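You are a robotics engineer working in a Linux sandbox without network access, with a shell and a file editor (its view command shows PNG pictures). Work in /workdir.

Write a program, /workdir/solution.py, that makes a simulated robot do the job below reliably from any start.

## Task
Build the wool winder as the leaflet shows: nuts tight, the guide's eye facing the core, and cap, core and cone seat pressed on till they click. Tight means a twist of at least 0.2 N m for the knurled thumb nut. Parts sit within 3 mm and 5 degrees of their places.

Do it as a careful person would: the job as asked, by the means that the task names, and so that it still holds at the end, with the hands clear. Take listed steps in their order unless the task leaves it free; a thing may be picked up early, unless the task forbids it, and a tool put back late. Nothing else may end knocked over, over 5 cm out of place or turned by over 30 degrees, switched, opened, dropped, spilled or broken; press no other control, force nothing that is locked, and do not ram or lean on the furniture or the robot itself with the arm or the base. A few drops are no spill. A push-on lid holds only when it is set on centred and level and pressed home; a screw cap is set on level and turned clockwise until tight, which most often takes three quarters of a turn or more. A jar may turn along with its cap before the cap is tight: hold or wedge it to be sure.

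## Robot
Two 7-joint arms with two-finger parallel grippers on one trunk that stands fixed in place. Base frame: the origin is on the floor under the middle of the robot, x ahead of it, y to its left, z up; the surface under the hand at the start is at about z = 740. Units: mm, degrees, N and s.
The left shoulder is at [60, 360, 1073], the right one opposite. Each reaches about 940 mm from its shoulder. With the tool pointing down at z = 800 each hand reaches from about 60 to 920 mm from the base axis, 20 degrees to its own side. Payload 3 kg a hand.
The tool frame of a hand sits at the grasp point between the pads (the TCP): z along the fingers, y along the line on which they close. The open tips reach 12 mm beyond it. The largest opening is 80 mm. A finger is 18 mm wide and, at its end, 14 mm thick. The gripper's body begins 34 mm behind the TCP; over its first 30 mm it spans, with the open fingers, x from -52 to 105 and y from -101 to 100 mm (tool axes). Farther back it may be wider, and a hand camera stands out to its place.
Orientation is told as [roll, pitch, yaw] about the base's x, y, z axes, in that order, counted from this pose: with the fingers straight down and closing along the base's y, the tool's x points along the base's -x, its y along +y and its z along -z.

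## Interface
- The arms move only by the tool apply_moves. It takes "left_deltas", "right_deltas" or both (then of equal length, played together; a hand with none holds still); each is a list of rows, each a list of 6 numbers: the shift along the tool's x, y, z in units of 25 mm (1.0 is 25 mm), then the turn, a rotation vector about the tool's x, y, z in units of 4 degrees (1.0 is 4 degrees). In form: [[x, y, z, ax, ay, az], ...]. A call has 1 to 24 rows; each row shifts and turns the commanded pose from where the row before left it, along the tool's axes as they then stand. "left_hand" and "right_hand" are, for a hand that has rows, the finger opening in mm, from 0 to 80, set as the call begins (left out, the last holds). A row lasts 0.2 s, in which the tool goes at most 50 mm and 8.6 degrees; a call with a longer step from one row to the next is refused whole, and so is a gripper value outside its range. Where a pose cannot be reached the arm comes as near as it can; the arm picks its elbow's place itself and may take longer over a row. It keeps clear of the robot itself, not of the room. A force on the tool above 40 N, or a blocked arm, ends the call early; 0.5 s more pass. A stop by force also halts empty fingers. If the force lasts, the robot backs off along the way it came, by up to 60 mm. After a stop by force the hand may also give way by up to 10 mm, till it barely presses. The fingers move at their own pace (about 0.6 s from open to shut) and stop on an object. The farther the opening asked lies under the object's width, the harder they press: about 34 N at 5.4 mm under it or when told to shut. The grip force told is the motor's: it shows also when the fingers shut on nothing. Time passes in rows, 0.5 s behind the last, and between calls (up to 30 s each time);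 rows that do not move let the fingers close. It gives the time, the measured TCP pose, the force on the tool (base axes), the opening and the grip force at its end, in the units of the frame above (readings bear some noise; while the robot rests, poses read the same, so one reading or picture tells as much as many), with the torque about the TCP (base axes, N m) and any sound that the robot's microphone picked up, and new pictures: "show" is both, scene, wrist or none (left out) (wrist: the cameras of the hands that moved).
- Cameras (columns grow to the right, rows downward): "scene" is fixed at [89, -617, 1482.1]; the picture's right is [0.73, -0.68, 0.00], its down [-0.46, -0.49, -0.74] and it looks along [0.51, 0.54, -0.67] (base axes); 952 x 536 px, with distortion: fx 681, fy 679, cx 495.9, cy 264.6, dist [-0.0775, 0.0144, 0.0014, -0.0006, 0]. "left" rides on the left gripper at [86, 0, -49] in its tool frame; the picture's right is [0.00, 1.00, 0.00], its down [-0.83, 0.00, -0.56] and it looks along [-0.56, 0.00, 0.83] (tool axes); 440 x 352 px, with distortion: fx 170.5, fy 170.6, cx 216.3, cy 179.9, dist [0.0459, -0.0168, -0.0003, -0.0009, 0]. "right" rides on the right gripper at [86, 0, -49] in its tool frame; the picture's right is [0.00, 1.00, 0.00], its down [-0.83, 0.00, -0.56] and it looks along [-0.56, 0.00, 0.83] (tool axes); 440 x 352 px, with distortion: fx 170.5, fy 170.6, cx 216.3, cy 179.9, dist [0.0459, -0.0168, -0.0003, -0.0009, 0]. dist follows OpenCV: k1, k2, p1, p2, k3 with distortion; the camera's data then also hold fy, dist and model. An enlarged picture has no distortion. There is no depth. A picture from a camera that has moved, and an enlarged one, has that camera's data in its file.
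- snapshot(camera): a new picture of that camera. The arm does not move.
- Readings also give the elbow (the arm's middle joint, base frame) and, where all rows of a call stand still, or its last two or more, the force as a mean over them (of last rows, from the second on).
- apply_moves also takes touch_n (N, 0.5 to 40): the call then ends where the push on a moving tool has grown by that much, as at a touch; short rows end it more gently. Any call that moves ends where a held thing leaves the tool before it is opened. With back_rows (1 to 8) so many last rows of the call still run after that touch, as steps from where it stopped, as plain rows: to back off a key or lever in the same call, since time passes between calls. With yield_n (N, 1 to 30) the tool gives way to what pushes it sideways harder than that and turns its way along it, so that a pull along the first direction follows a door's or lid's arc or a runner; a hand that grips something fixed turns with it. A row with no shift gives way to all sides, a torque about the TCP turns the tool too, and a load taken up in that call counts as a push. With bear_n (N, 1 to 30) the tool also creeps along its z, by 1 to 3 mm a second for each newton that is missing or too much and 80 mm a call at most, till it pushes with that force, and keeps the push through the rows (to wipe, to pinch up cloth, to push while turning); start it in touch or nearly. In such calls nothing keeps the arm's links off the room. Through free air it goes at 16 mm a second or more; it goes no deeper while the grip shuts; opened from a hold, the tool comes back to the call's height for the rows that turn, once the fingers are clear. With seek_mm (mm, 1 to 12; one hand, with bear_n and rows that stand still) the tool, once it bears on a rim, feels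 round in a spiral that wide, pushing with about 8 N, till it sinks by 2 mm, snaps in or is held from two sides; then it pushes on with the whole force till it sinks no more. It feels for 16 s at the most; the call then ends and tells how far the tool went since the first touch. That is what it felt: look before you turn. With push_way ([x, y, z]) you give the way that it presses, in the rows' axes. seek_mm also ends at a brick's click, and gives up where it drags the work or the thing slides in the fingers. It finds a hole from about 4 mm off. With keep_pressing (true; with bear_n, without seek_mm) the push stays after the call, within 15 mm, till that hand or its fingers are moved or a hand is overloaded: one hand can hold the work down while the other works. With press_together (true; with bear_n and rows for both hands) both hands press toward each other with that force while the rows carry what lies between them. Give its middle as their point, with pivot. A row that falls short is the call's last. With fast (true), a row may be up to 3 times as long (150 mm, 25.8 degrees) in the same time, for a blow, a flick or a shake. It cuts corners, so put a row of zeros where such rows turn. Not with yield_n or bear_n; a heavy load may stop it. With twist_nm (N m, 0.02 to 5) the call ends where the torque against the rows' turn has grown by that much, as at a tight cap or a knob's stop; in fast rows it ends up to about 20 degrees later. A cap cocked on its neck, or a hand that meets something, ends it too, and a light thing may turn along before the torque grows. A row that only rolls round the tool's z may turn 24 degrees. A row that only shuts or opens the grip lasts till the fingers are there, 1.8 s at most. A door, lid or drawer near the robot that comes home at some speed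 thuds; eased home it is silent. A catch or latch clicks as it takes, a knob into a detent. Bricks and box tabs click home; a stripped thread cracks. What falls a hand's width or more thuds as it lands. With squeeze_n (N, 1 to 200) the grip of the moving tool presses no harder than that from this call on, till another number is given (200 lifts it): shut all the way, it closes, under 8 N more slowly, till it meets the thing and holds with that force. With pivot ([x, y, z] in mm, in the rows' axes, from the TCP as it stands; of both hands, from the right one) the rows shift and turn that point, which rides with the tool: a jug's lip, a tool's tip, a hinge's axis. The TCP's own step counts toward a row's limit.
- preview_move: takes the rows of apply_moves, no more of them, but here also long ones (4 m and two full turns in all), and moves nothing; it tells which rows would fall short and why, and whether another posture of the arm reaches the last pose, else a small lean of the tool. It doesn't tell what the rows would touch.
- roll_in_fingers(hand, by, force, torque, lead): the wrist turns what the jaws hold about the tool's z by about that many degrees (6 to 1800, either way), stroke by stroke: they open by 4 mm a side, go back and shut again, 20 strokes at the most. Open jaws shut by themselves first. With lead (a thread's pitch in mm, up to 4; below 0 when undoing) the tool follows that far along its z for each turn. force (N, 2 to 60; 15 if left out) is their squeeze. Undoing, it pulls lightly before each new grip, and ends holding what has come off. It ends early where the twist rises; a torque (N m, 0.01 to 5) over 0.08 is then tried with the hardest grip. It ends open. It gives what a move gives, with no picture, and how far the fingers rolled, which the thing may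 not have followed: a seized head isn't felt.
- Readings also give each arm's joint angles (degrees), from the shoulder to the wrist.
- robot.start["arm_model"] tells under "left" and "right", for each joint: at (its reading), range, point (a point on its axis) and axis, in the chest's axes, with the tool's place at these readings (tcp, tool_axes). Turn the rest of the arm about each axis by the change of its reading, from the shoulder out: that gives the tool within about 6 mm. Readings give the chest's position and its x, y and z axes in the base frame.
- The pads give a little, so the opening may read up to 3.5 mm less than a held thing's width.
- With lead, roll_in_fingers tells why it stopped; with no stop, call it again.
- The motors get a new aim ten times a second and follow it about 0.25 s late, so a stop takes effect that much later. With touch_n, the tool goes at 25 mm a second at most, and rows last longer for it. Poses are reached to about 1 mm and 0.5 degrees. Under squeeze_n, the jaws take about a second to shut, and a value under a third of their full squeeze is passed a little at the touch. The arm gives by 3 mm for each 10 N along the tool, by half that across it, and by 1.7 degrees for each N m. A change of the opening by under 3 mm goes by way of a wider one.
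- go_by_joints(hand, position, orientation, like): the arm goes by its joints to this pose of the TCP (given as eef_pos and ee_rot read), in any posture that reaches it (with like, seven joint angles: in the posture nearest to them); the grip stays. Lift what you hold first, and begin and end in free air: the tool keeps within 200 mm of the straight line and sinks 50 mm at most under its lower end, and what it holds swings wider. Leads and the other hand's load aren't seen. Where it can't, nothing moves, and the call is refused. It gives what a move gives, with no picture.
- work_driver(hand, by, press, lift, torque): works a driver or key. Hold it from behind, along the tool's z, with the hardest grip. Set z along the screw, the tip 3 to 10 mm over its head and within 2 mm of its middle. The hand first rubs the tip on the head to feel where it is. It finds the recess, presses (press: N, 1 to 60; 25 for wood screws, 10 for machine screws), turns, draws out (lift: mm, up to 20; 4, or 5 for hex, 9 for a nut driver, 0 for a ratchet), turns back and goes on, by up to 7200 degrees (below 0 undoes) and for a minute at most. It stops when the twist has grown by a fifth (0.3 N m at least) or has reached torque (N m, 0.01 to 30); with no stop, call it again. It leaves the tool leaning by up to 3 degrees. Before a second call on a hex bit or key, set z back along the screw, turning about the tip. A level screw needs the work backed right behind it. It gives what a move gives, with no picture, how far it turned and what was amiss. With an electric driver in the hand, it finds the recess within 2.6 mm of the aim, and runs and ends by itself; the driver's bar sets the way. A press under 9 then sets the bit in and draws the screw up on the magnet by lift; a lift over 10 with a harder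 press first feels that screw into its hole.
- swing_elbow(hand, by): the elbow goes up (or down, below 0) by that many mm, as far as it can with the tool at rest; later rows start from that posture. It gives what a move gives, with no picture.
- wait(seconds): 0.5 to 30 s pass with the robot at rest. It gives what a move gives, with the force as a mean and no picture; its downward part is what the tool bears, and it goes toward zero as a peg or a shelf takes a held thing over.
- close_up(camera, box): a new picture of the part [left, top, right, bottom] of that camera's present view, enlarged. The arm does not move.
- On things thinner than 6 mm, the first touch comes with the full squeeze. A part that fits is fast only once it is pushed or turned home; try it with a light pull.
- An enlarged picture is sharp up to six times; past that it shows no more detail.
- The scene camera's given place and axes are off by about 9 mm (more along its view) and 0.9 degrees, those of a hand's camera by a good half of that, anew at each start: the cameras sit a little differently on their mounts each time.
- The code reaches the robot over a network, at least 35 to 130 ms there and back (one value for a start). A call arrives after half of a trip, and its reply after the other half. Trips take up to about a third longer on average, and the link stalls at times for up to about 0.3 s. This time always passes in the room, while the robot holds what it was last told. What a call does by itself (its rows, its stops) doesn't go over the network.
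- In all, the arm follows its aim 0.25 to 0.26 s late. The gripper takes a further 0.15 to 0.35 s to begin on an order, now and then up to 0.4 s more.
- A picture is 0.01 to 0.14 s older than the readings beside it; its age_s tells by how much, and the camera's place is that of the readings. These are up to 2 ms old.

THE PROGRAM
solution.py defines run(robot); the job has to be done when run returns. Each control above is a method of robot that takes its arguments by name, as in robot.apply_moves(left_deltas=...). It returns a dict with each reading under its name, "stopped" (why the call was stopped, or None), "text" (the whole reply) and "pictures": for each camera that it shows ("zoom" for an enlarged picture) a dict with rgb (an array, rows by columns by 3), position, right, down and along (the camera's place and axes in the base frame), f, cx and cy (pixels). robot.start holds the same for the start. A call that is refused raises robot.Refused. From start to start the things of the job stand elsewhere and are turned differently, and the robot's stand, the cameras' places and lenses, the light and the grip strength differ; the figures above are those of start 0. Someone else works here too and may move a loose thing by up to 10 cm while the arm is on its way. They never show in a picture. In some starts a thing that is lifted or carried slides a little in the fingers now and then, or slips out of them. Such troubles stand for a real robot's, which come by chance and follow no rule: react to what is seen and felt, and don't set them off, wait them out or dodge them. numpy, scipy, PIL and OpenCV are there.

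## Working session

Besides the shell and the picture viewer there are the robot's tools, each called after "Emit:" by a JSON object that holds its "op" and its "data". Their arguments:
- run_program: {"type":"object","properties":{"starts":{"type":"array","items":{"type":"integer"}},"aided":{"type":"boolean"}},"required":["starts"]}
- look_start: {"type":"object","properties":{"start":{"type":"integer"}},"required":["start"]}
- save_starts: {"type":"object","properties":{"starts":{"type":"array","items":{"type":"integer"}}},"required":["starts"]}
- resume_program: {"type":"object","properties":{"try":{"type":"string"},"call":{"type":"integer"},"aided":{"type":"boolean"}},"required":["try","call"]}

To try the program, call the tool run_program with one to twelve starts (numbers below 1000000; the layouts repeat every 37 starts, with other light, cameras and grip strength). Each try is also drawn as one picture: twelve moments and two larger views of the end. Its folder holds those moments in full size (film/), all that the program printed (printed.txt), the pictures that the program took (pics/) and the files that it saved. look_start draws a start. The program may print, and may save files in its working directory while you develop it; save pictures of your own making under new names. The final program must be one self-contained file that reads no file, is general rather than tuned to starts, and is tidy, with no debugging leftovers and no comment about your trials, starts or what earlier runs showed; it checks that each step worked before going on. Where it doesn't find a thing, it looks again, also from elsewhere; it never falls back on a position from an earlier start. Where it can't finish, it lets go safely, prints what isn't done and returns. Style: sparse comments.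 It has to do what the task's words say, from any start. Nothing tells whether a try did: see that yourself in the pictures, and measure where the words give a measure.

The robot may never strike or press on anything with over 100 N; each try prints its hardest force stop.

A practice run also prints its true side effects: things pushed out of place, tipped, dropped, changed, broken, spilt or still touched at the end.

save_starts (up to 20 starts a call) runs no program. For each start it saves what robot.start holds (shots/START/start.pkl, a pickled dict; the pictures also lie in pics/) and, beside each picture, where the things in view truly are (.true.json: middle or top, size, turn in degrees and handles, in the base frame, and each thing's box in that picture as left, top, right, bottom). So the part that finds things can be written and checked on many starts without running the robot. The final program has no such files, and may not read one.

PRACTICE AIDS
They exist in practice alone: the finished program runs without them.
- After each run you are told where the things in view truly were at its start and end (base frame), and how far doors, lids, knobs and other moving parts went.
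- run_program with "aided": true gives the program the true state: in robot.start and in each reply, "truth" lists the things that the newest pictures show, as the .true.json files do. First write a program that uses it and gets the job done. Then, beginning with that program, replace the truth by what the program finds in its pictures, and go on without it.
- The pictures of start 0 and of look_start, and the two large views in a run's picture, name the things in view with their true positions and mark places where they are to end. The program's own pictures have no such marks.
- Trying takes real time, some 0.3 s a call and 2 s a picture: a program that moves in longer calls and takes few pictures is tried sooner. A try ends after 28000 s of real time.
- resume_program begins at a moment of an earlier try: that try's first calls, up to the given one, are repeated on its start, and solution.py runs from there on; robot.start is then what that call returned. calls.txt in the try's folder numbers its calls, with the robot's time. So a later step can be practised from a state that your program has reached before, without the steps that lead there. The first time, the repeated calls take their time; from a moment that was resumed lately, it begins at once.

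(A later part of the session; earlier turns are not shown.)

```bash
cd /workdir/dev; sed -n 1,340p m_world.py
```

```text
# ---------------------------------------------------------------- the table

NUDGES = 0.7 * (np.indices((7, 7, 7)).reshape(3, -1).T - 3)


class Thing:
    def __init__(self, kind, pose):
        self.kind, self.pose, self.seat, self.taken_from = kind, pose, None, None
        self.scores, self.blob, self.views, self.hinders = {kind: 0.0}, None, [], None

    @property
    def centre(self):
        return self.pose(self.kind.middle)

    @property
    def corners(self):
        return self.pose(self.kind.corners)

    def overlaps(self, other):
        inner = other.pose(0.7 * (other.kind.cloud[::7] - other.kind.middle) + other.kind.middle)
        return self.kind.shape.distance(self.pose.inv(inner)).min() < 0

    def accounts_for(self, other):
        colour = other.kind.colours[0]
        return (self.overlaps(other) and (colour == 'plain' or not self.seat)
                or colour in self.kind.colours + self.kind.trim
                and other.blob.view.silhouette(self.kind.shape, self.pose)[other.blob.mask].mean() > 0.6)


class Grid:
    CORNER, EXTENT = np.array([100.0, -950.0]), np.array([1200.0, 1900.0])

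    def __init__(self, cell):
        self.cell, self.size = cell, (self.EXTENT / cell).astype(int)

    def cells(self, points):
        index = np.clip(((points[..., :2] - self.CORNER) / self.cell + 0.5).astype(int), 0, self.size - 1)
        return index[..., 0], index[..., 1]

    def spots(self, index):
        return self.CORNER + np.asarray(index) * self.cell


class Terrain(Grid):
    """The height of whatever stands on each spot of the table, widened a little and a lot."""

    def __init__(self, things):
        super().__init__(1.5)
        heights = np.full(self.size, TABLE, np.float32)
        for thing in things:
            points = thing.pose(thing.kind.cloud)
            np.maximum.at(heights, self.cells(points), points[:, 2].astype(np.float32))
        self.near = cv2.dilate(heights, disc_of(2))
        self.wide = cv2.dilate(self.near, disc_of(8))

    def broad(self):
        """The heights without pins and other thin things."""
        return cv2.morphologyEx(cv2.morphologyEx(self.near, cv2.MORPH_CLOSE, disc_of(2)), cv2.MORPH_OPEN, disc_of(6))

    def room(self, points, level=TABLE):
        """How far these points are from whatever stands higher than a level."""
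        free = (self.near < level + 1).view(np.uint8)
        return cv2.distanceTransform(free, cv2.DIST_L2, 3)[self.cells(points)] * self.cell

    def gap(self, points, wide=False):
        return (points[..., 2] - (self.wide if wide else self.near)[self.cells(points)]).min(-1)


class Plan(Grid):
    """Pictures laid together on a level plane."""

    def __init__(self, views, height, mask_of):
        super().__init__(3.5)
        points = at_height(self.spots(np.indices(self.size).reshape(2, -1).T), TABLE + height)
        total, count = np.zeros((2, *self.size), np.float32)
        for view in views:
            pixels = view.project(points).reshape(*self.size, 2).astype(np.float32)
            shown = ~view.silhouette(*view.hand)
            total += cv2.remap((mask_of(view) & shown).astype(np.float32), pixels, None, cv2.INTER_LINEAR)
            count += cv2.remap(shown.astype(np.float32), pixels, None, cv2.INTER_LINEAR)
        self.share = total / np.maximum(count, 0.01)

    def outline(self):
        solid = cv2.morphologyEx((self.share > 0.4).astype(np.uint8), cv2.MORPH_OPEN, disc_of(3))
        contour = max(cv2.findContours(solid, cv2.RETR_EXTERNAL, cv2.CHAIN_APPROX_SIMPLE)[0], key=cv2.contourArea)
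        return self.spots(cv2.convexHull(contour)[:, 0, ::-1])

    def match(self, inner, outer, yaws):
        """The pose on the table at which one rectangle is filled best, and a wider one around it least."""
        half, best = int(np.linalg.norm(outer, axis=1).max() / self.cell) + 1, []
        spots = (np.indices((2 * half + 1,) * 2).transpose(1, 2, 0) - half) * self.cell
        for yaw in yaws:
            local = spots @ rot_z(yaw)[:2, :2]
            body, rim = (((local > box[0]) & (local < box[2])).all(-1) for box in (inner, outer))
            rim &= ~body
            score = cv2.filter2D(self.share, -1, body / body.sum() - rim / rim.sum())
            best.append((score.max(), yaw, self.spots(np.unravel_index(score.argmax(), score.shape))))
        score, yaw, spot = max(best, key=by_first)
        return Pose([*spot, TABLE], rot_z(yaw)) if score > 0.45 else None


def table_outline(views):
    return Plan(views, 0, lambda view: view.mask('table')).outline()


def find_plate(views, kind, outline, top, mask_of, lift=0.0):
    """The two poses, end for end, of a flat oblong thing."""
    middle = np.r_[outline.mean(0), -lift]
    inner = outline - middle[:2]
    pose = Plan(views, top + lift, mask_of).match(inner, inner + 12 * np.sign(inner), range(0, 180, 5))
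    if pose is None:
        raise Trouble(f'the {kind.name} is not in sight')
    return [pose @ Pose(R=rot_z(a)) @ Pose(-middle) for a in (0, 180)]


def best_views(views, kind, pose):
    corners, middle = pose(kind.corners[::3]), pose(kind.middle)
    merits = [(view.shows(corners) and view.sees(corners), view.scale(middle), view) for view in views]
    return [view for share, _, view in sorted(merits, key=lambda m: -m[0] ** 3 * m[1]) if share > 0.3][:4]


def settle(views, kind, pose, radius=8.0, reaches=(3, 1.6, 0.9, 0.6)):
    """Fits a thing that rests on a level surface; gives how well it fits, and the pose."""
    views = best_views(views, kind, pose)
    if not views:
        return 0.0, pose
    upright = angle_between(pose.axis, UP) < 3
    if upright and kind.round:
        poses = spins(kind, pose, 2.0)
    else:
        poses = [pose.turned(UP * a, pose(kind.middle)) for a in np.arange(-4, 5) * 50 / max(kind.radius, 25)]
    lean = 0.01 if upright else 2.0
    pose = refine(views, kind, snap(views[0], kind, poses, radius), (3, 3, 0.15, lean, lean, 3), reaches=reaches)
    return support(views, kind, pose), pose


def meeting_point(views, pixels):
    """The point nearest to the rays through these pixels."""
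    across = [np.eye(3) - np.outer(d, d) for d in (unit(view.rays(at)) for view, at in zip(views, pixels))]
    return np.linalg.solve(sum(across), sum(A @ view.pose.p for A, view in zip(across, views)))


def fill_with_cover(signs, pose):
    """Moves the cover's face over the pixels that speak for it (1) and off those that speak against it (-1)."""
    outline = at_height(COVER_OUTLINE, 3) - COVER.middle
    face, wider = patch(*outline[[0, 1, 3, 2]], 8), outline + np.sign(outline) * [5, 5, 0]
    rim = np.vstack([np.linspace(a, b, int(norm(b - a) / 6)) for a, b in zip(wider, np.roll(wider, 1, 0))])
    centre, random = pose(COVER.middle), np.random.default_rng(0)
    mean, spread = np.zeros(6), np.diag([15, 15, 20, 22, 10, 8]) ** 2
    for _ in range(16):
        x = random.multivariate_normal(mean, spread, 400)
        R = pose.R @ Rotation.from_rotvec(x[:, 3:], degrees=True).as_matrix()
        points, score = np.r_[face, rim] @ R.transpose(0, 2, 1) + centre + x[:, None, :3], 0
        for view, sign in signs.items():
            seen = cv2.remap(sign, np.float32(view.project(points)), None, cv2.INTER_LINEAR)
            score += seen[:, :len(face)].mean(1) - 0.6 * np.maximum(seen[:, len(face):], 0).mean(1)
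        best = x[score.argsort()[-50:]]
        mean, spread = best.mean(0), 0.3 * spread + 0.7 * np.cov(best.T)
    return pose.turned(pose.R @ mean[3:], centre).shifted(mean[:3])


def fit_cover(views, pose):
    """The better of the cover's two fits, end for end; only its small hole tells them apart."""
    ends = [refine(views, COVER, end, (4, 4, 4, 5, 5, 5), reaches=WIDE)
            for end in (pose, pose.turned(pose.axis * 180, pose(COVER.middle)))]
    return max(((support(views, COVER, end), end) for end in ends), key=by_first)


def orientations(kind):
    count = 160 if kind.round else 90
    z = 1 - (2 * np.arange(count) + 1) / count
    a = np.arange(count) * np.pi * (3 - np.sqrt(5))
    axes = np.r_[[UP], np.c_[np.sqrt(1 - z * z) * np.cos(a), np.sqrt(1 - z * z) * np.sin(a), z], [-UP]]
    turns = [0] if kind.round else range(0, kind.period, 24)
    return [swing(UP, axis) @ rot_z(t) for axis in axes if axis[2] > -0.1 or not kind.flips for t in turns]


def lying(kind, step):
    """The ways to lie on a flat surface, turned about the upright in steps where that makes a difference."""
    return [rot_z(a) @ R for R in kind.rests for a in range(0, 360, step)
            if not (a and kind.round and abs(R[2, 2]) > 0.99)]


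def likeness(view, kind, pose):
    """How well a picture's edges and brightness agree with a part at this pose."""
    mask = view.silhouette(kind.shape, pose)
    return support([view], kind, pose) * Blob(view, mask, mask).fits_tone(kind) if mask.any() else 0.0


def fit_freely(blobs, kind):
    """Fits a thing that may lie in any way to its patches in pictures from different sides."""
    eyes, views = [blob.view for blob in blobs], list(dict.fromkeys(blob.view for blob in blobs))
    centre = meeting_point(eyes, [blob.centre for blob in blobs])

    def sunk(pose):
        return max(TABLE - 1.5 - pose(kind.corners)[:, 2].min(), 0)

    def overlap(pose):
        return np.mean([blob.overlap(kind, pose) for blob in blobs]) - sunk(pose) / 100

    def centred(pose):
        shown = [blob.shown(kind, pose) for blob in blobs]
        if all(mask.any() for mask in shown):
            pose = pose.shifted(centre - meeting_point(eyes, [centre_of(mask) for mask in shown]))
        return overlap(pose), pose

    def best(turns, count):
        poses = [Pose(centre - R @ kind.mass, R) for R in turns]
        for keep in (8, 3, 1):
            poses = [pose for _, pose in sorted(map(centred, poses), key=by_first)[-keep * count:]]
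        return poses

    def sharpest(turns, count):
        options = []
        for _, pose in (centred(Pose(centre - R @ kind.mass, R)) for R in turns):
            scores = np.mean([Edges(view, kind.shape, pose).support(NUDGES) for view in views], 0)
            options.append((scores.max() + overlap(pose), pose.shifted(NUDGES[scores.argmax()])))
        return [pose for _, pose in sorted(options, key=by_first)[-count:]]

    def climbed(pose):
        top = overlap(pose)
        for step, way in itertools.product((4, 3, 3, 2, 1.5, 1), np.r_[np.eye(6), -np.eye(6)]):
            trial = pose.turned(2 * step * pose.R @ way[3:], pose(kind.mass)).shifted(step * way[:3])
            top, pose = max((top, pose), (overlap(trial), trial), key=by_first)
        return pose

    def fitted(pose):
        pose = snap(views[0], kind, spins(kind, pose, 3.0) if kind.round else [pose], 4.0, views[0].pose.R.T[:2])
        pose = refine(views, kind, pose, (4, 4, 4, 10, 10, 10), reaches=WIDE)
        fit = support(views, kind, pose) - sunk(pose) / 10
        return fit + 0.7 * overlap(pose), fit, pose

    starts = best(orientations(kind), 6) + best(lying(kind, 12), 4)
    starts += sharpest(lying(kind, 10), 4) if kind in ROUND_PLAIN else []
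    starts += best([R for R in kind.rests if kind.round and abs(R[2, 2]) > 0.99], 2)
    found = max(map(fitted, starts), key=by_first)
    if found[1] < 0.6 * kind.clarity:
        found = max(found, *(fitted(climbed(pose)) for pose in starts), key=by_first)
    for _ in range(2 * (kind is GUIDE)):
        pose = found[2]
        twins = [pose.turned(pose.R[:, 0] * a, pose(GUIDE.mass)) @ Pose(R=rot_z(b)) for a in (0, 180) for b in (0, 90)]
        found = max(found, *map(fitted, twins), *(fitted(climbed(twin)) for twin in twins), key=by_first)
    return found[1:]


class World:
    """The two arms and what they have seen."""

    def __init__(self, robot):
        self.robot, self.arms = robot, [Arm(robot, 'left'), Arm(robot, 'right')]
        self.things, self.base, self.table, self.rack, self.surveyed = [], None, None, None, False
        self.misses, self.phantoms = [], []

    def other(self, arm):
        return self.arms[arm is self.arms[0]]

    def parts(self, kind=None):
        return [thing for thing in self.things if thing.kind in ([kind] if kind else PARTS)]

    def terrain(self, *without):
        held = [arm.load for arm in self.arms]
        return Terrain([thing for thing in self.things if thing not in held and thing not in without])

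    def tops(self):
        """What a part may come to lie on."""
        return self.terrain(*self.parts(LEAFLET), *self.parts(WALL))

    # moving

    def route(self, arm, goal, opening):
        """A path over and around the things on the table; a load is kept low."""
        terrain, cloud = self.terrain(), hand_cloud(max(opening, arm.width))
        if arm.load:
            cloud = np.r_[cloud, arm.grip(arm.load.kind.cloud)]
        line, R = stacked(arm.glide(arm.aim, goal))
        span = (line[-1] - line[0]) * [1, 1, 0]
        t, near = np.linspace(0, 1, len(line)), norm(span) < 25 and len(line) < 12
        clouds, options = (cloud if near else thinned(cloud, 11)) @ R.transpose(0, 2, 1), []
        clouds = np.concatenate([clouds, arm.wrist(line, R) - line[:, None]], 1)
        for bow, skew in [(0, 1)] + list(itertools.product((-0.4, -0.2, 0.2, 0.4), (0.6, 1, 1.7))) * (norm(span) > 70):
            p = line + np.outer(np.sin(np.pi * t ** skew) * bow, np.cross(span, UP))
            z = p[:, 2] - terrain.gap(clouds + p[:, None], not near) + (3 if near else 20)
            if not arm.load or near:
                z = np.maximum(z, np.maximum(p[:, 2], TABLE + 145 * (norm(span) > 70)))
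            z = np.r_[line[0, 2], ndimage.maximum_filter1d(z, 1 if near else 7), line[-1, 2]]
            p[:, 2] = np.minimum(np.maximum.accumulate(z), np.maximum.accumulate(z[::-1])[::-1])[1:-1]
            length = np.linalg.norm(np.diff(p, axis=0), axis=1).sum()
            beyond = np.isinf(arm.strain(p, R)).sum() + (p[:, 0] < 260).sum()
            options.append((length * (1 + (p[:, 2].mean() - TABLE) / 60) + 300 * abs(bow) + 2000 * beyond, p))
        p = min(options, key=by_first)[1]
        if p[:, 2].max() > TABLE + 480:
            raise Trouble('there is no clear way')
        path = [Pose(*pose) for pose in zip(p, R)]
        return path[:1] * int(p[0, 2] > line[0, 2] + 4) + path + path[-1:] * int(p[-1, 2] > line[-1, 2] + 4) + [goal]

    def travel(self, arm, goal, opening=None, alone=True):
        if alone:
            self.park(self.other(arm))
        path = self.route(arm, goal, arm.width if opening is None else opening)
        if not arm.go(path, opening, mm=32 if arm.load else 48):
            raise Blocked(f'the {arm.side} arm did not get through')

    def park(self, arm):
        if norm(arm.pose.p - arm.park.p) > 40:
            self.travel(arm, arm.park, alone=False)
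            if arm.wound and not arm.load:
                note('unwind', arm.side, arm.joints)
                arm.unwind()

    def vantage(self, arms, centre, distance, seen_from=(), pitches=(0, 20, -18), facing=None, thing=None):
        """An arm and a pose for it whose camera sees a point, from a new side."""
        terrain, cloud, options = self.terrain(), thinned(hand_cloud(80), 11), []
        for arm, yaw, pitch, far in itertools.product(arms, range(0, 360, 20), pitches, (1, 1.35, 1.8)):
            R = pointing_down(centre, yaw, pitch).R
            sight = R @ LENS.axis
            tool = Pose(centre - sight * distance * far - R @ LENS.p, R)
            cost = arm.strain(tool.p, R) + 4 * (far - 1) + 0.3 * (pitch != pitches[0]) + arm.effort(tool)
            if np.isfinite(cost) and terrain.gap(np.r_[tool(cloud), arm.wrist(tool.p, R)], True) > 10:
                cost += sum(max(55 - angle_between(sight, centre - view.pose.p), 0) / 5 for view in seen_from)
                cost += 0 if facing is None else abs(wrap(yaw - facing)) / 12
                if thing:
                    cost += 6 * (1 - self.openness(thing, tool(LENS.p)))
                else:
                    cost += 4 * (terrain.gap(centre - np.outer(np.arange(40, distance, 3), sight)) < 0)
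                options.append((cost, arm, tool))
        if not options:
            raise Trouble('no camera can get there')
        return min(options, key=by_first)[1:]

    def visit(self, centre, distance, radius, arms=None, **options):
        arm, tool = self.vantage(arms or [arm for arm in self.arms if not arm.load], centre, distance, **options)
        self.travel(arm, tool, 80)
        return arm.look(centre[None], radius)

    # looking

    def blockers(self, thing, eye, without=()):
```

```bash
cd /workdir/dev; sed -n 341,680p m_world.py
```

```text
        """The shapes and poses of the things that may hide a thing from an eye."""
        others = [other for other in self.things if other.kind.colours and other is not thing and other not in without]
        centres, radii = np.array([other.centre for other in others]), [other.kind.radius for other in others]
        ray = thing.centre + np.outer(np.linspace(0, 1, 25), eye - thing.centre)
        near = np.linalg.norm(ray[:, None] - centres, axis=2).min(0) - radii < thing.kind.radius
        return [(other.kind.shape, other.pose) for other in itertools.compress(others, near)]

    def shade(self, views, thing, without=()):
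        for view in views:
            view.blockers = [view.hand] + self.blockers(thing, view.pose.p, without)
        return views

    def openness(self, thing, eye):
        """The share of a thing's edges that no other thing hides from an eye."""
        points = thing.pose(thing.kind.shape.edges(thing.pose.inv(eye))[0][::4])
        hidden = [shape.hides(pose.inv(points), pose.inv(eye)) for shape, pose in self.blockers(thing, eye)]
        return 1 - np.any(hidden, 0).mean()

    def overview(self, attempt):
        """Pictures of the whole table, from other places at each attempt."""
        views, shift = [], ((0, 0), (70, -70), (-85, 60), (130, 20), (0, -140))[attempt % 5]
        for arm in self.arms:
            pictures = []
            for x, z, pitch, lefts in ((500, 1130, 24, (10, 218)), (600, 1080, 0, (20, 200))):
                tool = pointing_down([0, 0, 0], 0, pitch)
                tool = tool.shifted([x + shift[0], (290 + shift[1]) * arm.sign, z] - tool(LENS.p))
                self.travel(arm, tool, 80, alone=False)
                pictures += [arm.picture((left, 60, left + 220, 236)) for left in lefts]
            if arm.base is None:
                arm.camera.balance(pictures)
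            self.park(arm)
            views += pictures
        return views

    def calibrate(self, arm, views, base):
        """Fits the place of the hand's camera, and the base's, to pictures of the base from several sides."""
        outline = base(at_height(BASE_OUTLINE, PLATE))
        views = [view for view in views if view.camera is arm.camera]
        for u, yaw in ((20, 60), (60, -20), (120, -100), (50, -170)):
            centre = base([90 + arm.sign * (u - 90), -20, PLATE])
            views.append(self.visit(centre, 235, 135, [arm], pitches=(8, 0, 20), facing=arm.sign * yaw))
        used = [view for view in views if view.shows(np.r_[outline, [base.p]]) > 0.3]

        def fit(views, shape, reaches, x=None):
            def place(x):
                arm.camera.mount = x[:7]
                for view in views:
                    view.update()
                return base.turned(x[10:]).shifted(x[7:10])

            x = adjust(views, shape, place, (8, 8, 8, 1, 1, 1, 0.3, 20, 20, 0.2, 0.02, 0.02, 3), reaches, x)
            return x, place(x)

        bare = [view.showing(view.mask('table')) for view in used]
        x, _ = fit(bare, Shape().outline(BASE_OUTLINE, PLATE / 2, 60), (24, 16, 10, 6, 4))
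        _, arm.base = fit(used, BASE.shape, (5, 3.5, 2.5, 1.6, 1.1, 0.8, 0.6), x)
        for view in views:
            view.update()
        if support(used, BASE, arm.base) < 0.45:
            raise Trouble(f'the {arm.side} camera does not make out the base')
        return views

    def find_base(self, views):
        ends = find_plate(views, BASE, BASE_OUTLINE, PLATE, lambda view: view.mask('blue'))
        blue, label = Plan(views, PLATE, lambda view: view.mask('blue')), patch(*at_height(LABEL, 0)[[0, 1, 3, 2]], 3)
        self.base = Thing(BASE, min(ends, key=lambda pose: blue.share[blue.cells(pose(label))].mean()))

    def find_leaflet(self, views):
        self.table = table_outline(views)
        leaflet = Plan(views, 0, lambda view: ~view.mask('table')).match(
            rectangle(-210, 210, 0, 25), rectangle(-235, 235, -18, 10), np.arange(-111, -68, 3))
        if leaflet is None:
            raise Trouble('the leaflet is not in sight')
        self.things = [self.base, Thing(LEAFLET, leaflet), Thing(WALL, leaflet)]

    def find_holders(self, views):
        """The cover on its stand and the guide in its rack."""
        ends = find_plate(views, RACK, rectangle(-30, 30, -20, 147), 7, lambda view: view.mask('wood', 'yellow'))
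        self.rack = Thing(RACK, max((settle(views, RACK, pose) for pose in ends), key=by_first)[1])
        guides = [self.rack.pose @ Pose([0, 0, 8], rot_z(a)) for a in (0, 90)]
        guide = Thing(GUIDE, max(guides, key=lambda pose: support(views, GUIDE, pose)))
        ends = find_plate(views, COVER, COVER_OUTLINE, 6, lambda view: view.mask('plain') & ~self.covered(view)[0], 14)
        cover = max((settle(views, COVER, pose) for pose in ends), key=by_first)[1]
        self.things += [self.rack, guide, Thing(STAND, cover.raised(-14)), Thing(COVER, cover)]

    def find_cover(self, views, effort):
        """Looks for the cover, which may lie on other things and lean."""
        signs, fits = {}, []
        for view in views:
            (known, outside), (_, tone, bluish) = self.covered(view), view.sorted
            white = view.mask('plain') & (tone > 0.8) & ~bluish & ~outside
            signs[view] = np.float32(np.where(white, 1 - 0.6 * known, -1) * ~view.silhouette(*view.hand))
        for lift in (0, 25, 50):
            with contextlib.suppress(Trouble):
                start = find_plate(views, COVER, COVER_OUTLINE, 6, lambda view: signs[view] > 0, lift)[0]
                near = best_views(self.shade(views, Thing(COVER, start)), COVER, start)
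                pose = fill_with_cover({view: signs[view] for view in near}, start) if near else start
                fits.append((*fit_cover(near, pose), near))
        fit, pose, near = max(fits, key=lambda entry: entry[0], default=(0, None, None))
        note('cover', [round(float(f[0]), 2) for f in fits], pose and pose(COVER.middle), pose and pose.axis)
        if fit > 0.55 - 0.04 * effort:
            self.things.append(Thing(COVER, pose))
            self.things[-1].views = near

    def covered(self, view, *without):
        """The pixels that known things account for, and those off the table."""
        known = cv2.dilate(view.silhouette(*view.hand).view(np.uint8), disc_of(view.focal / 55)).view(bool)
        for thing in self.things:
            kind = thing.kind
            if kind.colours and thing not in without and view.shows(thing.corners, -150):
                grow = disc_of(1 + min(view.scale(thing.centre), 8) * (6 if kind is LEAFLET else 1.5))
                parts = [(FITTINGS, ['plain'])] * (kind is BASE) + [(kind.shape, kind.colours + kind.trim)]
                for shape, colours in parts:
                    grown = cv2.dilate(view.silhouette(shape, thing.pose).view(np.uint8), grow)
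                    sheen = view.sorted[2] & view.mask('plain') & (kind is BASE)
                    known |= grown.view(bool) & (view.mask(*colours) | sheen)
        top = np.zeros((240, 380), np.uint8)
        grid = Grid(5.0)
        cv2.fillConvexPoly(top, np.array(grid.cells(self.table)).T[:, ::-1].astype(np.int32), 1)
        return known, cv2.erode(top, disc_of(1))[grid.cells(view.spots)] == 0

    def blobs(self, view, kind, known, outside, whole=False):
        mask, tone = view.mask(*kind.colours, *kind.trim * whole) & ~known & ~outside, view.sorted[1]
        mask &= (tone > 0.7 * kind.tone[0]) & (tone < 1.25 * kind.tone[1])
        scale = view.scale(view.on_level(view.size / 2, TABLE))
        solid = cv2.morphologyEx(mask.view(np.uint8), cv2.MORPH_OPEN, disc_of(max(1, 0.6 * scale)))
        solid = cv2.morphologyEx(solid, cv2.MORPH_CLOSE, disc_of(2.5 * scale))
        telling = ~known & ~outside & ~view.mask(*kind.trim * (not whole))
        for contour in cv2.findContours(solid, cv2.RETR_EXTERNAL, cv2.CHAIN_APPROX_SIMPLE)[0]:
            area = cv2.contourArea(contour) / view.scale(view.on_level(contour[:, 0].mean(0), TABLE + 15)) ** 2
            if 0.12 * kind.areas[0] < area < 1.8 * kind.areas[1]:
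                yield Blob(view, cv2.drawContours(np.zeros_like(solid), [contour], 0, 1, -1).view(bool), telling)

    def level(self, point, margin=0.0):
        for thing, outline, height in ((self.base, BASE_OUTLINE, PLATE), (self.rack, RACK.corners[:4, :2], 7)):
            q = thing.pose.inv(point)[:2]
            if ((q > outline[0] - margin) & (q < outline[2] + margin)).all():
                return TABLE + height
        return TABLE

    def lies_plainly(self, thing):
        """Whether a thing's height and lean go without saying."""
        low = thing.corners[:, 2].min() < TABLE + 2 and self.level(thing.centre, thing.kind.radius + 5) == TABLE
        return bool(thing.seat) or abs(thing.pose.axis[2]) > 0.998 and (low and thing.kind.round
                                                                        or thing.kind in (COVER, GUIDE))

    def levels(self, blob, terrain):
        """The heights on which a patch's part may lie: the plain one, then those of things close behind it."""
        levels = [self.level(blob.view.on_level(blob.centre, TABLE + 20))]
        ray = np.array([blob.view.on_level(blob.centre, TABLE + z) for z in range(20, 130, 3)])
        tops = terrain.broad[terrain.cells(ray)]
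        for top in np.sort(tops[abs(ray[:, 2] - tops - 20) < 20]):
            levels += [top] * int(top > levels[-1] + 8)
        return levels

    @staticmethod
    def guesses(blob, kind, tumbled, level):
        """The ways for a part of this kind to make a patch, with how well they cover it."""
        options = []
        for R in kind.rests if tumbled or kind is CRANK else kind.rests[:1]:
            yaws = [0] if kind.round and abs(R[2, 2]) > 0.99 else range(0, 360, 24)
            poses = [blob.place(kind, Pose(R=rot_z(yaw)) @ kind.resting(R, level)) for yaw in yaws]
            options.append(max(((blob.overlap(kind, pose), pose) for pose in poses), key=by_first))
        options = options[:1] + sorted(options[1:], key=by_first)[-3:]
        top = max(options, key=by_first)[0]
        return [(overlap, pose, blob, kind) for overlap, pose in options if overlap > 0.75 * top]

    def sightings(self, views, kinds, tumbled):
        """Parts of these kinds that the views may show, the likeliest first."""
        terrain, guesses, found = self.tops(), [], []
        for view in views:
            known, outside = self.covered(view)
            for kind in kinds:
                for blob in self.blobs(view, kind, known, outside):
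                    for level in self.levels(blob, terrain)[:3 if tumbled else 1]:
                        guesses += self.guesses(blob, kind, tumbled, level)
        tried = []
        for overlap, pose, blob, kind in sorted(guesses, key=lambda guess: -guess[0] * guess[2].view.shows(
                guess[1](guess[3].corners))):
            thing = Thing(kind, pose)
            if overlap < 0.25 or any(other.kind is kind and norm(other.centre - thing.centre) < 7
                                     and angle_between(other.pose.axis, pose.axis) < 25 for other in tried):
                continue
            tried.append(Thing(kind, pose))
            near = best_views(self.shade(views, thing), kind, pose)
            if near and (kind.trim or overlap > 0.85
                         or support(near[:1], kind, snap(near[0], kind, [pose], 5.0)) > 0.15):
                fit, thing.pose = settle(near, kind, pose, 6.0, (1.6, 0.9))
                thing.scores[kind] = (fit + blob.overlap(kind, thing.pose) / 2) * blob.fits_tone(kind)
                thing.blob = blob
                found.append(thing)
        return sorted(found, key=lambda thing: -thing.scores[thing.kind] + 0.05 * (thing.pose.axis[2] < 0.9))

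    def admit(self, sightings, least):
        """Adds the sightings that nothing else accounts for; look-alikes keep a score for each kind."""
        new = []
        for thing in [thing for thing in sightings if thing not in self.things]:
            kind, score = thing.kind, thing.scores[thing.kind]
            clash = [other for other in self.parts() + self.phantoms
                     if norm(other.centre - thing.centre) < 130 and other.accounts_for(thing)]
            if not clash and score > least and self.lacks(kind):
                new.append(thing)
                self.things.append(thing)
                thing.scores = {**dict.fromkeys(alikes(kind), 0.0), kind: score}
            for other in clash:
                if other in new and kind in other.scores:
                    other.scores[kind] = max(other.scores[kind], score)
        return new

    def identify(self, views, tumbled=True, effort=0):
        """Adds the missing parts that the views show, and takes a closer look at the doubtful ones."""
        seen = table_outline(views)  # the near edge lies outside the first overview
        self.table = cv2.convexHull(np.float32(np.r_[self.table, seen[seen[:, 0] < 400]]))[:, 0]
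        if self.lacks(COVER):
            self.find_cover(views, effort)
        for coloured, least in ((True, 0.3), (False, 0.5)):
            kinds = [kind for kind in PARTS
                     if (kind.colours[0] != 'plain') == coloured and kind is not COVER and self.lacks(kind)]
            sightings = self.sightings(views, kinds, tumbled) if kinds else []
            for _ in range(3):
                for thing in self.admit(sightings, least - 0.03 * effort):
                    clear = not tumbled or self.lies_plainly(thing) and thing.scores[thing.kind] > 0.9 and effort != 1
                    if (thing.kind is CRANK or not clear) and not self.study(thing):
                        self.things.remove(thing)
                        self.phantoms.append(thing)

    def lacks(self, kind):
        return sum(len(self.parts(other)) - other.count for other in alikes(kind)) < 0

    def survey(self, attempt):
        views = self.overview(attempt)
        self.find_base(views)
        self.find_leaflet(views)
        views = [view for arm in self.arms for view in self.calibrate(arm, views, self.base.pose)]
        self.find_leaflet(views)
        self.base.pose = self.arms[0].base
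        self.find_holders(views)
        self.identify(views, tumbled=False)
        self.surveyed = True

    def search(self, kind, effort=0, near=None):
        """Looks for a missing part: where it was last, then all over the table."""
        views, self.phantoms = [], []
        note('search', kind.name, effort)
        if near is not None and self.level(near, 25) == TABLE + PLATE:
            self.comb(kind, np.clip(self.base.pose.inv(near)[0], -30, 210))
        for distance in (230, 330) * (near is not None):
            if self.lacks(kind):
                views.append(self.visit(np.r_[near[:2], TABLE], distance, 0.62 * distance, seen_from=views,
                                        pitches=(20, 0, -18)))
                self.identify(views)
        if self.lacks(kind):
            self.identify(self.overview(effort + 1), effort=effort)
        for u in (-30, 80, 190) * (effort % 2):
            self.comb(kind, u)

    def comb(self, kind, u):
        """Looks by edges alone for a part on a stretch of the winder, where its colour may not set it off."""
        if not self.lacks(kind) or kind not in ROUND_PLAIN:
            return
        centre, terrain, views, options = self.base.pose([u, -25, 35]), self.tops(), [], []
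        for _ in range(3):
            views.append(self.visit(centre, 200, 85, seen_from=views, pitches=(15, 0, 30)))
        tile = np.indices((30, 30)).reshape(2, -1).T - 15
        for offset in itertools.product((-45, -15, 15, 45), repeat=2):
            spots = centre + at_height(tile + offset, 0) @ self.base.pose.R.T
            spots[:, 2] = terrain.broad[terrain.cells(spots)]
            middle = np.median(spots, 0)
            for pose in (kind.resting(R, 0) for R in lying(kind, 10)):
                pose = pose.shifted(middle - pose(kind.middle) * [1, 1, 0])
                scores = sum(Edges(view, kind.shape, pose).support(spots - middle) for view in views)
                options.append((scores.max(), pose.shifted(spots[scores.argmax()] - middle)))
        fits = []
        for _, pose in sorted(options, key=by_first)[-25:]:
            thing = Thing(kind, pose)
            if not any(other.overlaps(thing) for other in self.parts() + [self.base]):
                pose = refine(self.shade(views, thing), kind, pose, (1, 1, 1, 2, 2, 5))
                fits.append((np.median([likeness(view, kind, pose) for view in views]), pose))
        fit, pose = max(fits, key=by_first, default=(0, None))
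        note('comb', kind.name, fit, pose and pose(kind.middle), pose and pose.axis, [v.scale(centre) for v in views])
        if fit > 0.47:
            self.things.append(Thing(kind, pose))
            self.things[-1].views = views

    def examine(self, view, thing):
        """Checks in a close picture what a thing is and where it lies."""
        views, fits = self.shade([view] + thing.views, thing), []
        if thing.views and thing.kind is COVER:
            fits.append((*fit_cover(views[:2], thing.pose), COVER))
        elif thing.views:
            pose = refine(views, thing.kind, thing.pose, (1, 1, 1, 2, 2, 2))
            fits.append((support([view], thing.kind, pose), pose, thing.kind))
        else:
            for kind in alikes(thing.kind) if len(thing.scores) > 1 else [thing.kind]:
                pose = thing.pose.raised((thing.kind.height - kind.height) * min(thing.pose.axis[2], 0))
                fits.append((*settle(views, kind, pose, 10.0), kind))
        fit, pose, kind = max(fits, key=lambda entry: entry[0] / entry[2].clarity)
        note('examine', thing.kind.name, [(k.name, round(float(f), 2)) for f, _, k in fits], pose.p - thing.pose.p)
        rivals = [other for value, _, other in fits if value / other.clarity > fit / kind.clarity - 0.14]
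        if fit < 0.38 * kind.clarity or len(rivals) > 1 or norm((pose.p - thing.pose.p)[:2]) > 5 and kind.round:
            return False
        thing.kind, thing.pose, thing.scores = kind, pose, {kind: 2.0}
        return True

    def patches(self, view, thing):
        """The patch that a thing makes in a picture, without and with its trim."""
        found, kind = [], thing.kind
        for whole in {False, kind is CRANK}:
            blobs = [(norm(blob.centre - view.project(thing.centre)) / view.scale(thing.centre), blob)
                     for blob in self.blobs(view, kind, *self.covered(view, thing), whole)]
            found += [blob for off, blob in sorted(blobs, key=by_first)[:1] if off < kind.radius + 15]
        return found

    def study(self, thing):
        """Works out from several sides how a thing lies."""
        views, last, fits = [], [], [(0.0, None, None, None)]
        kinds = alikes(thing.kind) if thing.scores[thing.kind] < 2 else [thing.kind]
        while thing.kind is not COVER and len(views) < 4 and max(fits, key=by_first)[0] < 0.52:
            views.append(self.visit(thing.centre, 130 + thing.kind.radius, thing.kind.radius + 30, seen_from=views))
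            blobs = self.patches(self.shade(views, thing)[-1], thing)
            for kind in kinds if blobs and last else ():
                fit, pose = fit_freely(last + blobs, kind)
                fits.append((fit / kind.clarity, pose, kind, [last[0].view, views[-1]]))
            last = blobs or last
        fit, pose, kind, views = max(fits, key=by_first)
        note('study', [(k.name, round(float(f), 2)) for f, _, k, _ in fits[1:]], pose and pose(kind.middle), pose and pose.axis)
        if fit < 0.42 or kind in ROUND_PLAIN and any(other.overlaps(Thing(kind, pose))
                                                     for other in self.parts() if other is not thing):
            return False
        if not kind.period:
            pose = pose @ Pose(R=rot_z(heading(pose.R[2])))
        thing.kind, thing.pose, thing.scores, thing.views = kind, pose, {kind: 2.0}, views
        if kind.round and self.lies_plainly(thing):
            level = kind.resting(swing(pose.axis, UP * np.sign(pose.axis[2])) @ pose.R)
            thing.pose, thing.views = level.shifted((thing.centre - level(kind.middle)) * [1, 1, 0]), []
        return True
```

```bash
cd /workdir/dev; cat m_models.py
```

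```text
# ---------------------------------------------------------------- the winder's parts

TABLE = 740.0
PLATE = 12.0
STUD_1, AXLE_A, AXLE_B, AXLE_C, STUD_2 = (-55, 0), (0, 0), (60.7, 0), (97.3, 0), (151.2, 0)
PEG, TENSION_STUD, SOCKET = (231.6, 0), (186.3, -65.3), (97.3, -70.3)
BASE_OUTLINE = rectangle(-84.1, 265.8, -94.8, 44.3)
COVER_OUTLINE = rectangle(-70.3, 166.4, -26.1, 26.1)
LABEL = rectangle(-58.9, 45.6, -84.5, -62.1)

# where the fingers can close: a line from z0 to z1, the width there and the ways to close
Hold = namedtuple('Hold', 'z0 z1 width at turns', defaults=((0, 0), tuple(range(0, 360, 15))))


class Kind:
    def __init__(self, name, shape, colours='', holds=(), count=1, period=0, tone=(0, 9), flips=False,
                 clarity=1.0, step=3.5, patch=None):
        self.name, self.shape, self.holds, self.count = name, shape, holds, count
        self.colours, self.trim = (names.split() for names in colours.partition('+')[::2])
        self.period, self.tone, self.flips, self.clarity = period, tone, flips, clarity
        self.round, self.patch = period < 180, patch or shape
        self.corners, self.cloud = shape.corners, shape.cloud(step)
        self.middle = (self.corners.min(0) + self.corners.max(0)) / 2
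        self.radius = np.linalg.norm(self.corners - self.middle, axis=1).max()
        self.height = self.corners[:, 2].max()
        sides = np.sort(np.ptp(self.corners, axis=0))
        self.areas = 0.6 * sides[0] * sides[1], sides[1] * sides[2]

    def resting(self, R, level=TABLE):
        return Pose([0, 0, level - (self.corners @ R[2]).min()], R)

    def mass(self):
        weights = [ConvexHull(piece).volume for piece in self.shape.pieces]
        return np.average([piece.mean(0) for piece in self.shape.pieces], 0, weights)

    def rests(self):
        """The ways in which it can lie on a flat surface, the usual one first."""
        hull, mass = ConvexHull(self.corners), self.mass
        ups = []
        for face, corners in zip(hull.equations, self.corners[hull.simplices]):
            foot = mass - face[:3] * (face[:3] @ mass + face[3])
            share = np.linalg.lstsq(np.r_[corners.T, [[1, 1, 1]]], np.r_[foot, 1], rcond=None)[0]
            up = np.array([np.hypot(*face[:2]), 0, -face[2]]) if self.round else -face[:3]
            if share.min() > -0.12 and all(angle_between(up, other) > 9 for other in ups):
                ups.append(up)
        return [swing(up, UP) for up in sorted(ups, key=lambda up: -up[2]) if not (self.flips and up[2] < -0.5)]


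def tube(radius, height, bore):
    return Shape().drum(radius, 0, height).ring(bore, height, n=24)


def gear(teeth, tip, hub, hexagon):
    shape = Shape().solid(polygon(tip - 2, 24), 0, 10)
    shape.underside = Shape().ring(4.05, 0, n=24)
    for k, (face, z) in itertools.product(range(teeth), ((shape, 10), (shape.underside, 0))):
        Q = rot_z(360 * k / teeth)
        for side in (1, -1):
            face.line(Q @ [tip - 3.2, side * 1.58, z], Q @ [tip - 0.3, side * 0.83, z], 2)
        face.line(Q @ [tip, -0.83, z], Q @ [tip, 0.83, z], 1)
    if hexagon:
        return shape.drum(hub, 10, 32).prism(polygon(9.35, 6, phase=30), 32, 44).ring(4.05, 44, n=24)
    return shape.drum(hub, 10, 22).ring(4.05, 22, n=24)


def spring_shape():
    shape = tube(6.55, 17.6, 4.7)
    for k in range(5):
        shape.ring(6.55, 1.6 + 3.2 * k, n=18)
    return shape


def cover_shape():
    shape = Shape().prism(COVER_OUTLINE, 0, 6, 30)
    for at, r in ((STUD_1, 3.47), (AXLE_A, 11.57), (AXLE_B, 4.44), (AXLE_C, 11.57), (STUD_2, 3.47)):
        shape.ring(r, 6, at, 24)
    return shape


def crank_shape():
    knob = (44.3, 0)
    shape = tube(14.42, 23.9, 4.3).prism(rectangle(12, 51.6, -7.5, 7.5), 17.5, 23.2, 12)
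    shape.cone(5.6, 23.2, 10, 32, knob, 3).cone(10, 32, 10, 56.1, knob)
    return shape.cone(10, 56.1, 8, 57.5, knob, 2).ring(8, 57.5, knob, 24)


def guide_shape():
    shape = Shape().prism(rectangle(-7.45, 7.45, -7.45, 7.45), 18.7, 47.3, 12).cone(2.4, 47.3, 2.4, 90, n=24)
    return shape.prism(rectangle(-4.9, 4.9, -4.9, 4.9), 0, 18.7, 10).hoop(10.85, 5.4, 103.5)


def fittings_shape():
    shape = Shape().outline(LABEL, PLATE - 0.3, 20).solid(LABEL, PLATE - 1, PLATE - 0.6)
    for at, r, top in ((STUD_1, 3, 59.1), (AXLE_A, 4, 79.7), (AXLE_B, 4, 45.6), (AXLE_C, 4, 55.6),
                       (STUD_2, 3, 59.1), (PEG, 5, 25.2), (TENSION_STUD, 3, 75.1)):
        shape.cone(r, PLATE, r, top - 0.4, at, 12).ring(r - 1.15, top, at, 14)
    for at in (AXLE_A, AXLE_B, AXLE_C):
        shape.ring(6.85, 13.6, at, 20).solid(polygon(6.85, 10, at), PLATE, 13.4)
    shape.drum(10.9, PLATE, 23.7, TENSION_STUD).prism(rectangle(-11, 11, -11, 11) + SOCKET, PLATE, 29.6)
    shape.outline(rectangle(-5.35, 5.35, -5.35, 5.35) + SOCKET, 29.6)
    for x in (-96, 278):
        shape.solid(rectangle(x - 12, x + 12, -39, -11), 0, 8).solid(polygon(5.5, 8, (x, -25)), 8, 12)
    return shape


def rack_shape():
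    shape = Shape().prism(rectangle(-30.1, 30.1, -20.3, 147), 0, 7, 20).prism(rectangle(-11, 11, -11, 11), 7, 25)
    shape.drum(2.4, 7, 20, (0, 39), 12).drum(3.65, 7, 28, (0, 80.5), 12)
    return shape.prism(rectangle(-14, 14, 121, 130.5), 7, 24)


def stand_shape():
    shape = Shape().solid(rectangle(-28, 132, -5, 5), 0, 14)
    return shape.solid(rectangle(-34.5, -21.5, -35, 35), 0, 14).solid(rectangle(125.5, 138.5, -35, 35), 0, 14)


def leaflet_shape():
    shape = Shape()
    shape.pieces.append(np.r_[at_height(rectangle(-212, 212, -2, 200), 0),
                              at_height(rectangle(-212, 212, 130, 200), 275)])
    return shape


BLACK, GREY, WHITE = (0, 0.62), (0.35, 1.6), (0.7, 9)
WHITE_GEAR = Kind('white gear', gear(36, 37.85, 11, True), 'plain', [Hold(11, 32, 22), Hold(0, 10, 75.5)], period=60,
                  tone=WHITE)
YELLOW_GEAR = Kind('yellow gear', gear(24, 25.8, 9, False), 'yellow', [Hold(11, 22, 18), Hold(0, 10, 51)],
                   period=15)
ORANGE_GEAR = Kind('orange gear', gear(12, 13.8, 11, True), 'red wood', [Hold(11, 32, 22), Hold(0, 10, 27)], period=60)
SPACER = Kind('spacer', tube(8, 25, 3.45), 'plain', [Hold(0, 25, 16)], 2, tone=BLACK, flips=True)
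COVER = Kind('gear cover', cover_shape(), 'plain', [Hold(0, 6, 52.2, (u, 0), (0, 180)) for u in (48, 36, 60, 24, 76)],
             period=360, tone=WHITE, flips=True, step=5)
NUT = Kind('thumb nut', Shape().cone(7.6, 0, 7.6, 5.2, n=3).ring(7.6, 0).ring(3.1, 0, n=24).drum(13.35, 5.2, 16.2)
           .ring(3.3, 16.2, n=24), 'plain', [Hold(5.2, 16.2, 26.5)], 3, tone=GREY)
CRANK = Kind('crank', crank_shape(), 'red + plain', [Hold(0, 24, 29), Hold(32, 56, 20, (44.3, 0))], period=360)
PLATTER = Kind('platter', Shape().drum(14.25, 0, 12.5).drum(26.9, 12.5, 20.85).drum(11.45, 20.85, 38.6)
               .cone(11.45, 38.6, 9.25, 41.3, n=2).ring(9.25, 41.3), 'plain',
               [Hold(22, 38.6, 23), Hold(0, 12, 28.5), Hold(12.5, 20.85, 54)], tone=BLACK)
CAP = Kind('axle cap', Shape().drum(8.95, 0, 13).cone(8.95, 13, 5, 16, n=3).ring(5, 16, n=24).ring(8.95, 8.8)
           .ring(4, 0, n=24), 'plain', [Hold(0, 13, 18)], tone=BLACK)
CORE = Kind('core', Shape().drum(26, 0, 7.9).drum(16.9, 7.9, 20.1).cone(16.9, 20.1, 14.45, 80.4, n=20)
            .ring(14.45, 80.4).cone(14.45, 80.4, 12, 82, n=1), 'teal',
            [Hold(55, 80, 30), Hold(9, 40, 33.5), Hold(0, 7.9, 52)])
DISC = Kind('tension disc', Shape().solid(polygon(6, 12), 0, 9.05).drum(14, 1.2, 7.85).ring(3.55, 9.1, n=24),
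            'plain', [Hold(1.2, 7.85, 28)], 2, tone=WHITE, flips=True)
SPRING = Kind('tension spring', spring_shape(), 'plain', [Hold(0, 17.6, 13)], tone=GREY, flips=True,
              clarity=0.7)
CONE = Kind('cone seat', Shape().drum(25, 0, 15.2).cone(25, 15.2, 23, 26.4, n=5).cone(23, 26.4, 14.45, 35.75, n=5)
            .ring(14.45, 35.75), 'plain', [Hold(0, 18, 50)], tone=GREY, clarity=0.8)
GUIDE = Kind('yarn guide', guide_shape(), 'green + plain',
             [Hold(91, 116, 5.4, (0, 0), (0, 180)), Hold(19, 47, 15, (0, 0), (0, 90, 180, 270))], period=180,
             patch=Shape().solid(rectangle(-7.45, 7.45, -7.45, 7.45), 18.7, 47.3))
SOCKET_RIM = Kind('socket', Shape().outline(polygon(9.75, 6, phase=30), 0, 14).solid(polygon(14, 6), 1, 2), period=60)
FITTINGS = fittings_shape()
BASE = Kind('base', fittings_shape().outline(BASE_OUTLINE, PLATE - 0.8, 60).solid(BASE_OUTLINE, 0, PLATE - 0.6),
            'blue', period=360, step=4)
RACK = Kind('rack', rack_shape(), 'wood', period=360, step=5)
STAND = Kind('stand', stand_shape(), 'wood', period=360, step=5)
LEAFLET = Kind('leaflet', leaflet_shape(), 'plain blue teal green red yellow wood', period=360, step=5)
WALL = Kind('wall', Shape().solid(rectangle(-950, 950, 200, 215), 699, 700), step=5)
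PARTS = (WHITE_GEAR, YELLOW_GEAR, ORANGE_GEAR, SPACER, COVER, NUT, CRANK, PLATTER, CAP, CORE, DISC, SPRING, CONE,
         GUIDE)
ROUND_PLAIN = (SPACER, NUT, PLATTER, CAP, DISC, SPRING, CONE)


def alikes(kind):
    return next((group for group in ((NUT, DISC), (SPACER, CAP, SPRING)) if kind in group), (kind,))


class Seat:
    """A part's place on the base: its height there, and the height at which it first meets the work."""

    def __init__(self, kind, at, height, entry, finish=None, drop=0.0):
        self.kind, self.at, self.height, self.entry, self.finish, self.drop = kind, at, height, entry, finish, drop
        self.thing, self.done = None, False

    def covers(self, other):
        under_cover = other.at[1] == 0 and other.at != PEG
        return self.height > other.height and (self.at == other.at or other.height <= 37 <= self.height
                                               and under_cover and self.at[1] == 0)


def leaflet_steps():
    return [Seat(WHITE_GEAR, AXLE_A, 14, 79.7), Seat(YELLOW_GEAR, AXLE_B, 14, 45.6),
            Seat(ORANGE_GEAR, AXLE_C, 14, 55.6),
            Seat(SPACER, STUD_1, 12, 59.1), Seat(SPACER, STUD_2, 12, 59.1), Seat(COVER, AXLE_A, 37, 79.7),
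            Seat(NUT, STUD_1, 43, 59.1, 'screw'), Seat(NUT, STUD_2, 43, 59.1, 'screw'),
            Seat(CRANK, AXLE_A, 46, 79.7), Seat(PLATTER, AXLE_C, 46, 58),
            Seat(CAP, AXLE_A, 70.5, 79.7, 'press'), Seat(CORE, AXLE_C, 67, 87.3, 'press'),
            Seat(DISC, TENSION_STUD, 24, 75.1, drop=6.5), Seat(DISC, TENSION_STUD, 33, 75.1),
            Seat(SPRING, TENSION_STUD, 42, 75.1), Seat(NUT, TENSION_STUD, 59.6, 75.1, 'screw'),
            Seat(CONE, PEG, 12, 25.2, 'press'), Seat(GUIDE, SOCKET, 12, 29.6)]


# the gear whose turn decides how a part must be turned, and the part's step: a tooth or a side of the hexagon
KEYED = {YELLOW_GEAR: (WHITE_GEAR, 15), ORANGE_GEAR: (YELLOW_GEAR, 30), CRANK: (WHITE_GEAR, 60),
         PLATTER: (ORANGE_GEAR, 60)}
TOOTH = {WHITE_GEAR: 10, YELLOW_GEAR: 15, ORANGE_GEAR: 30}
```

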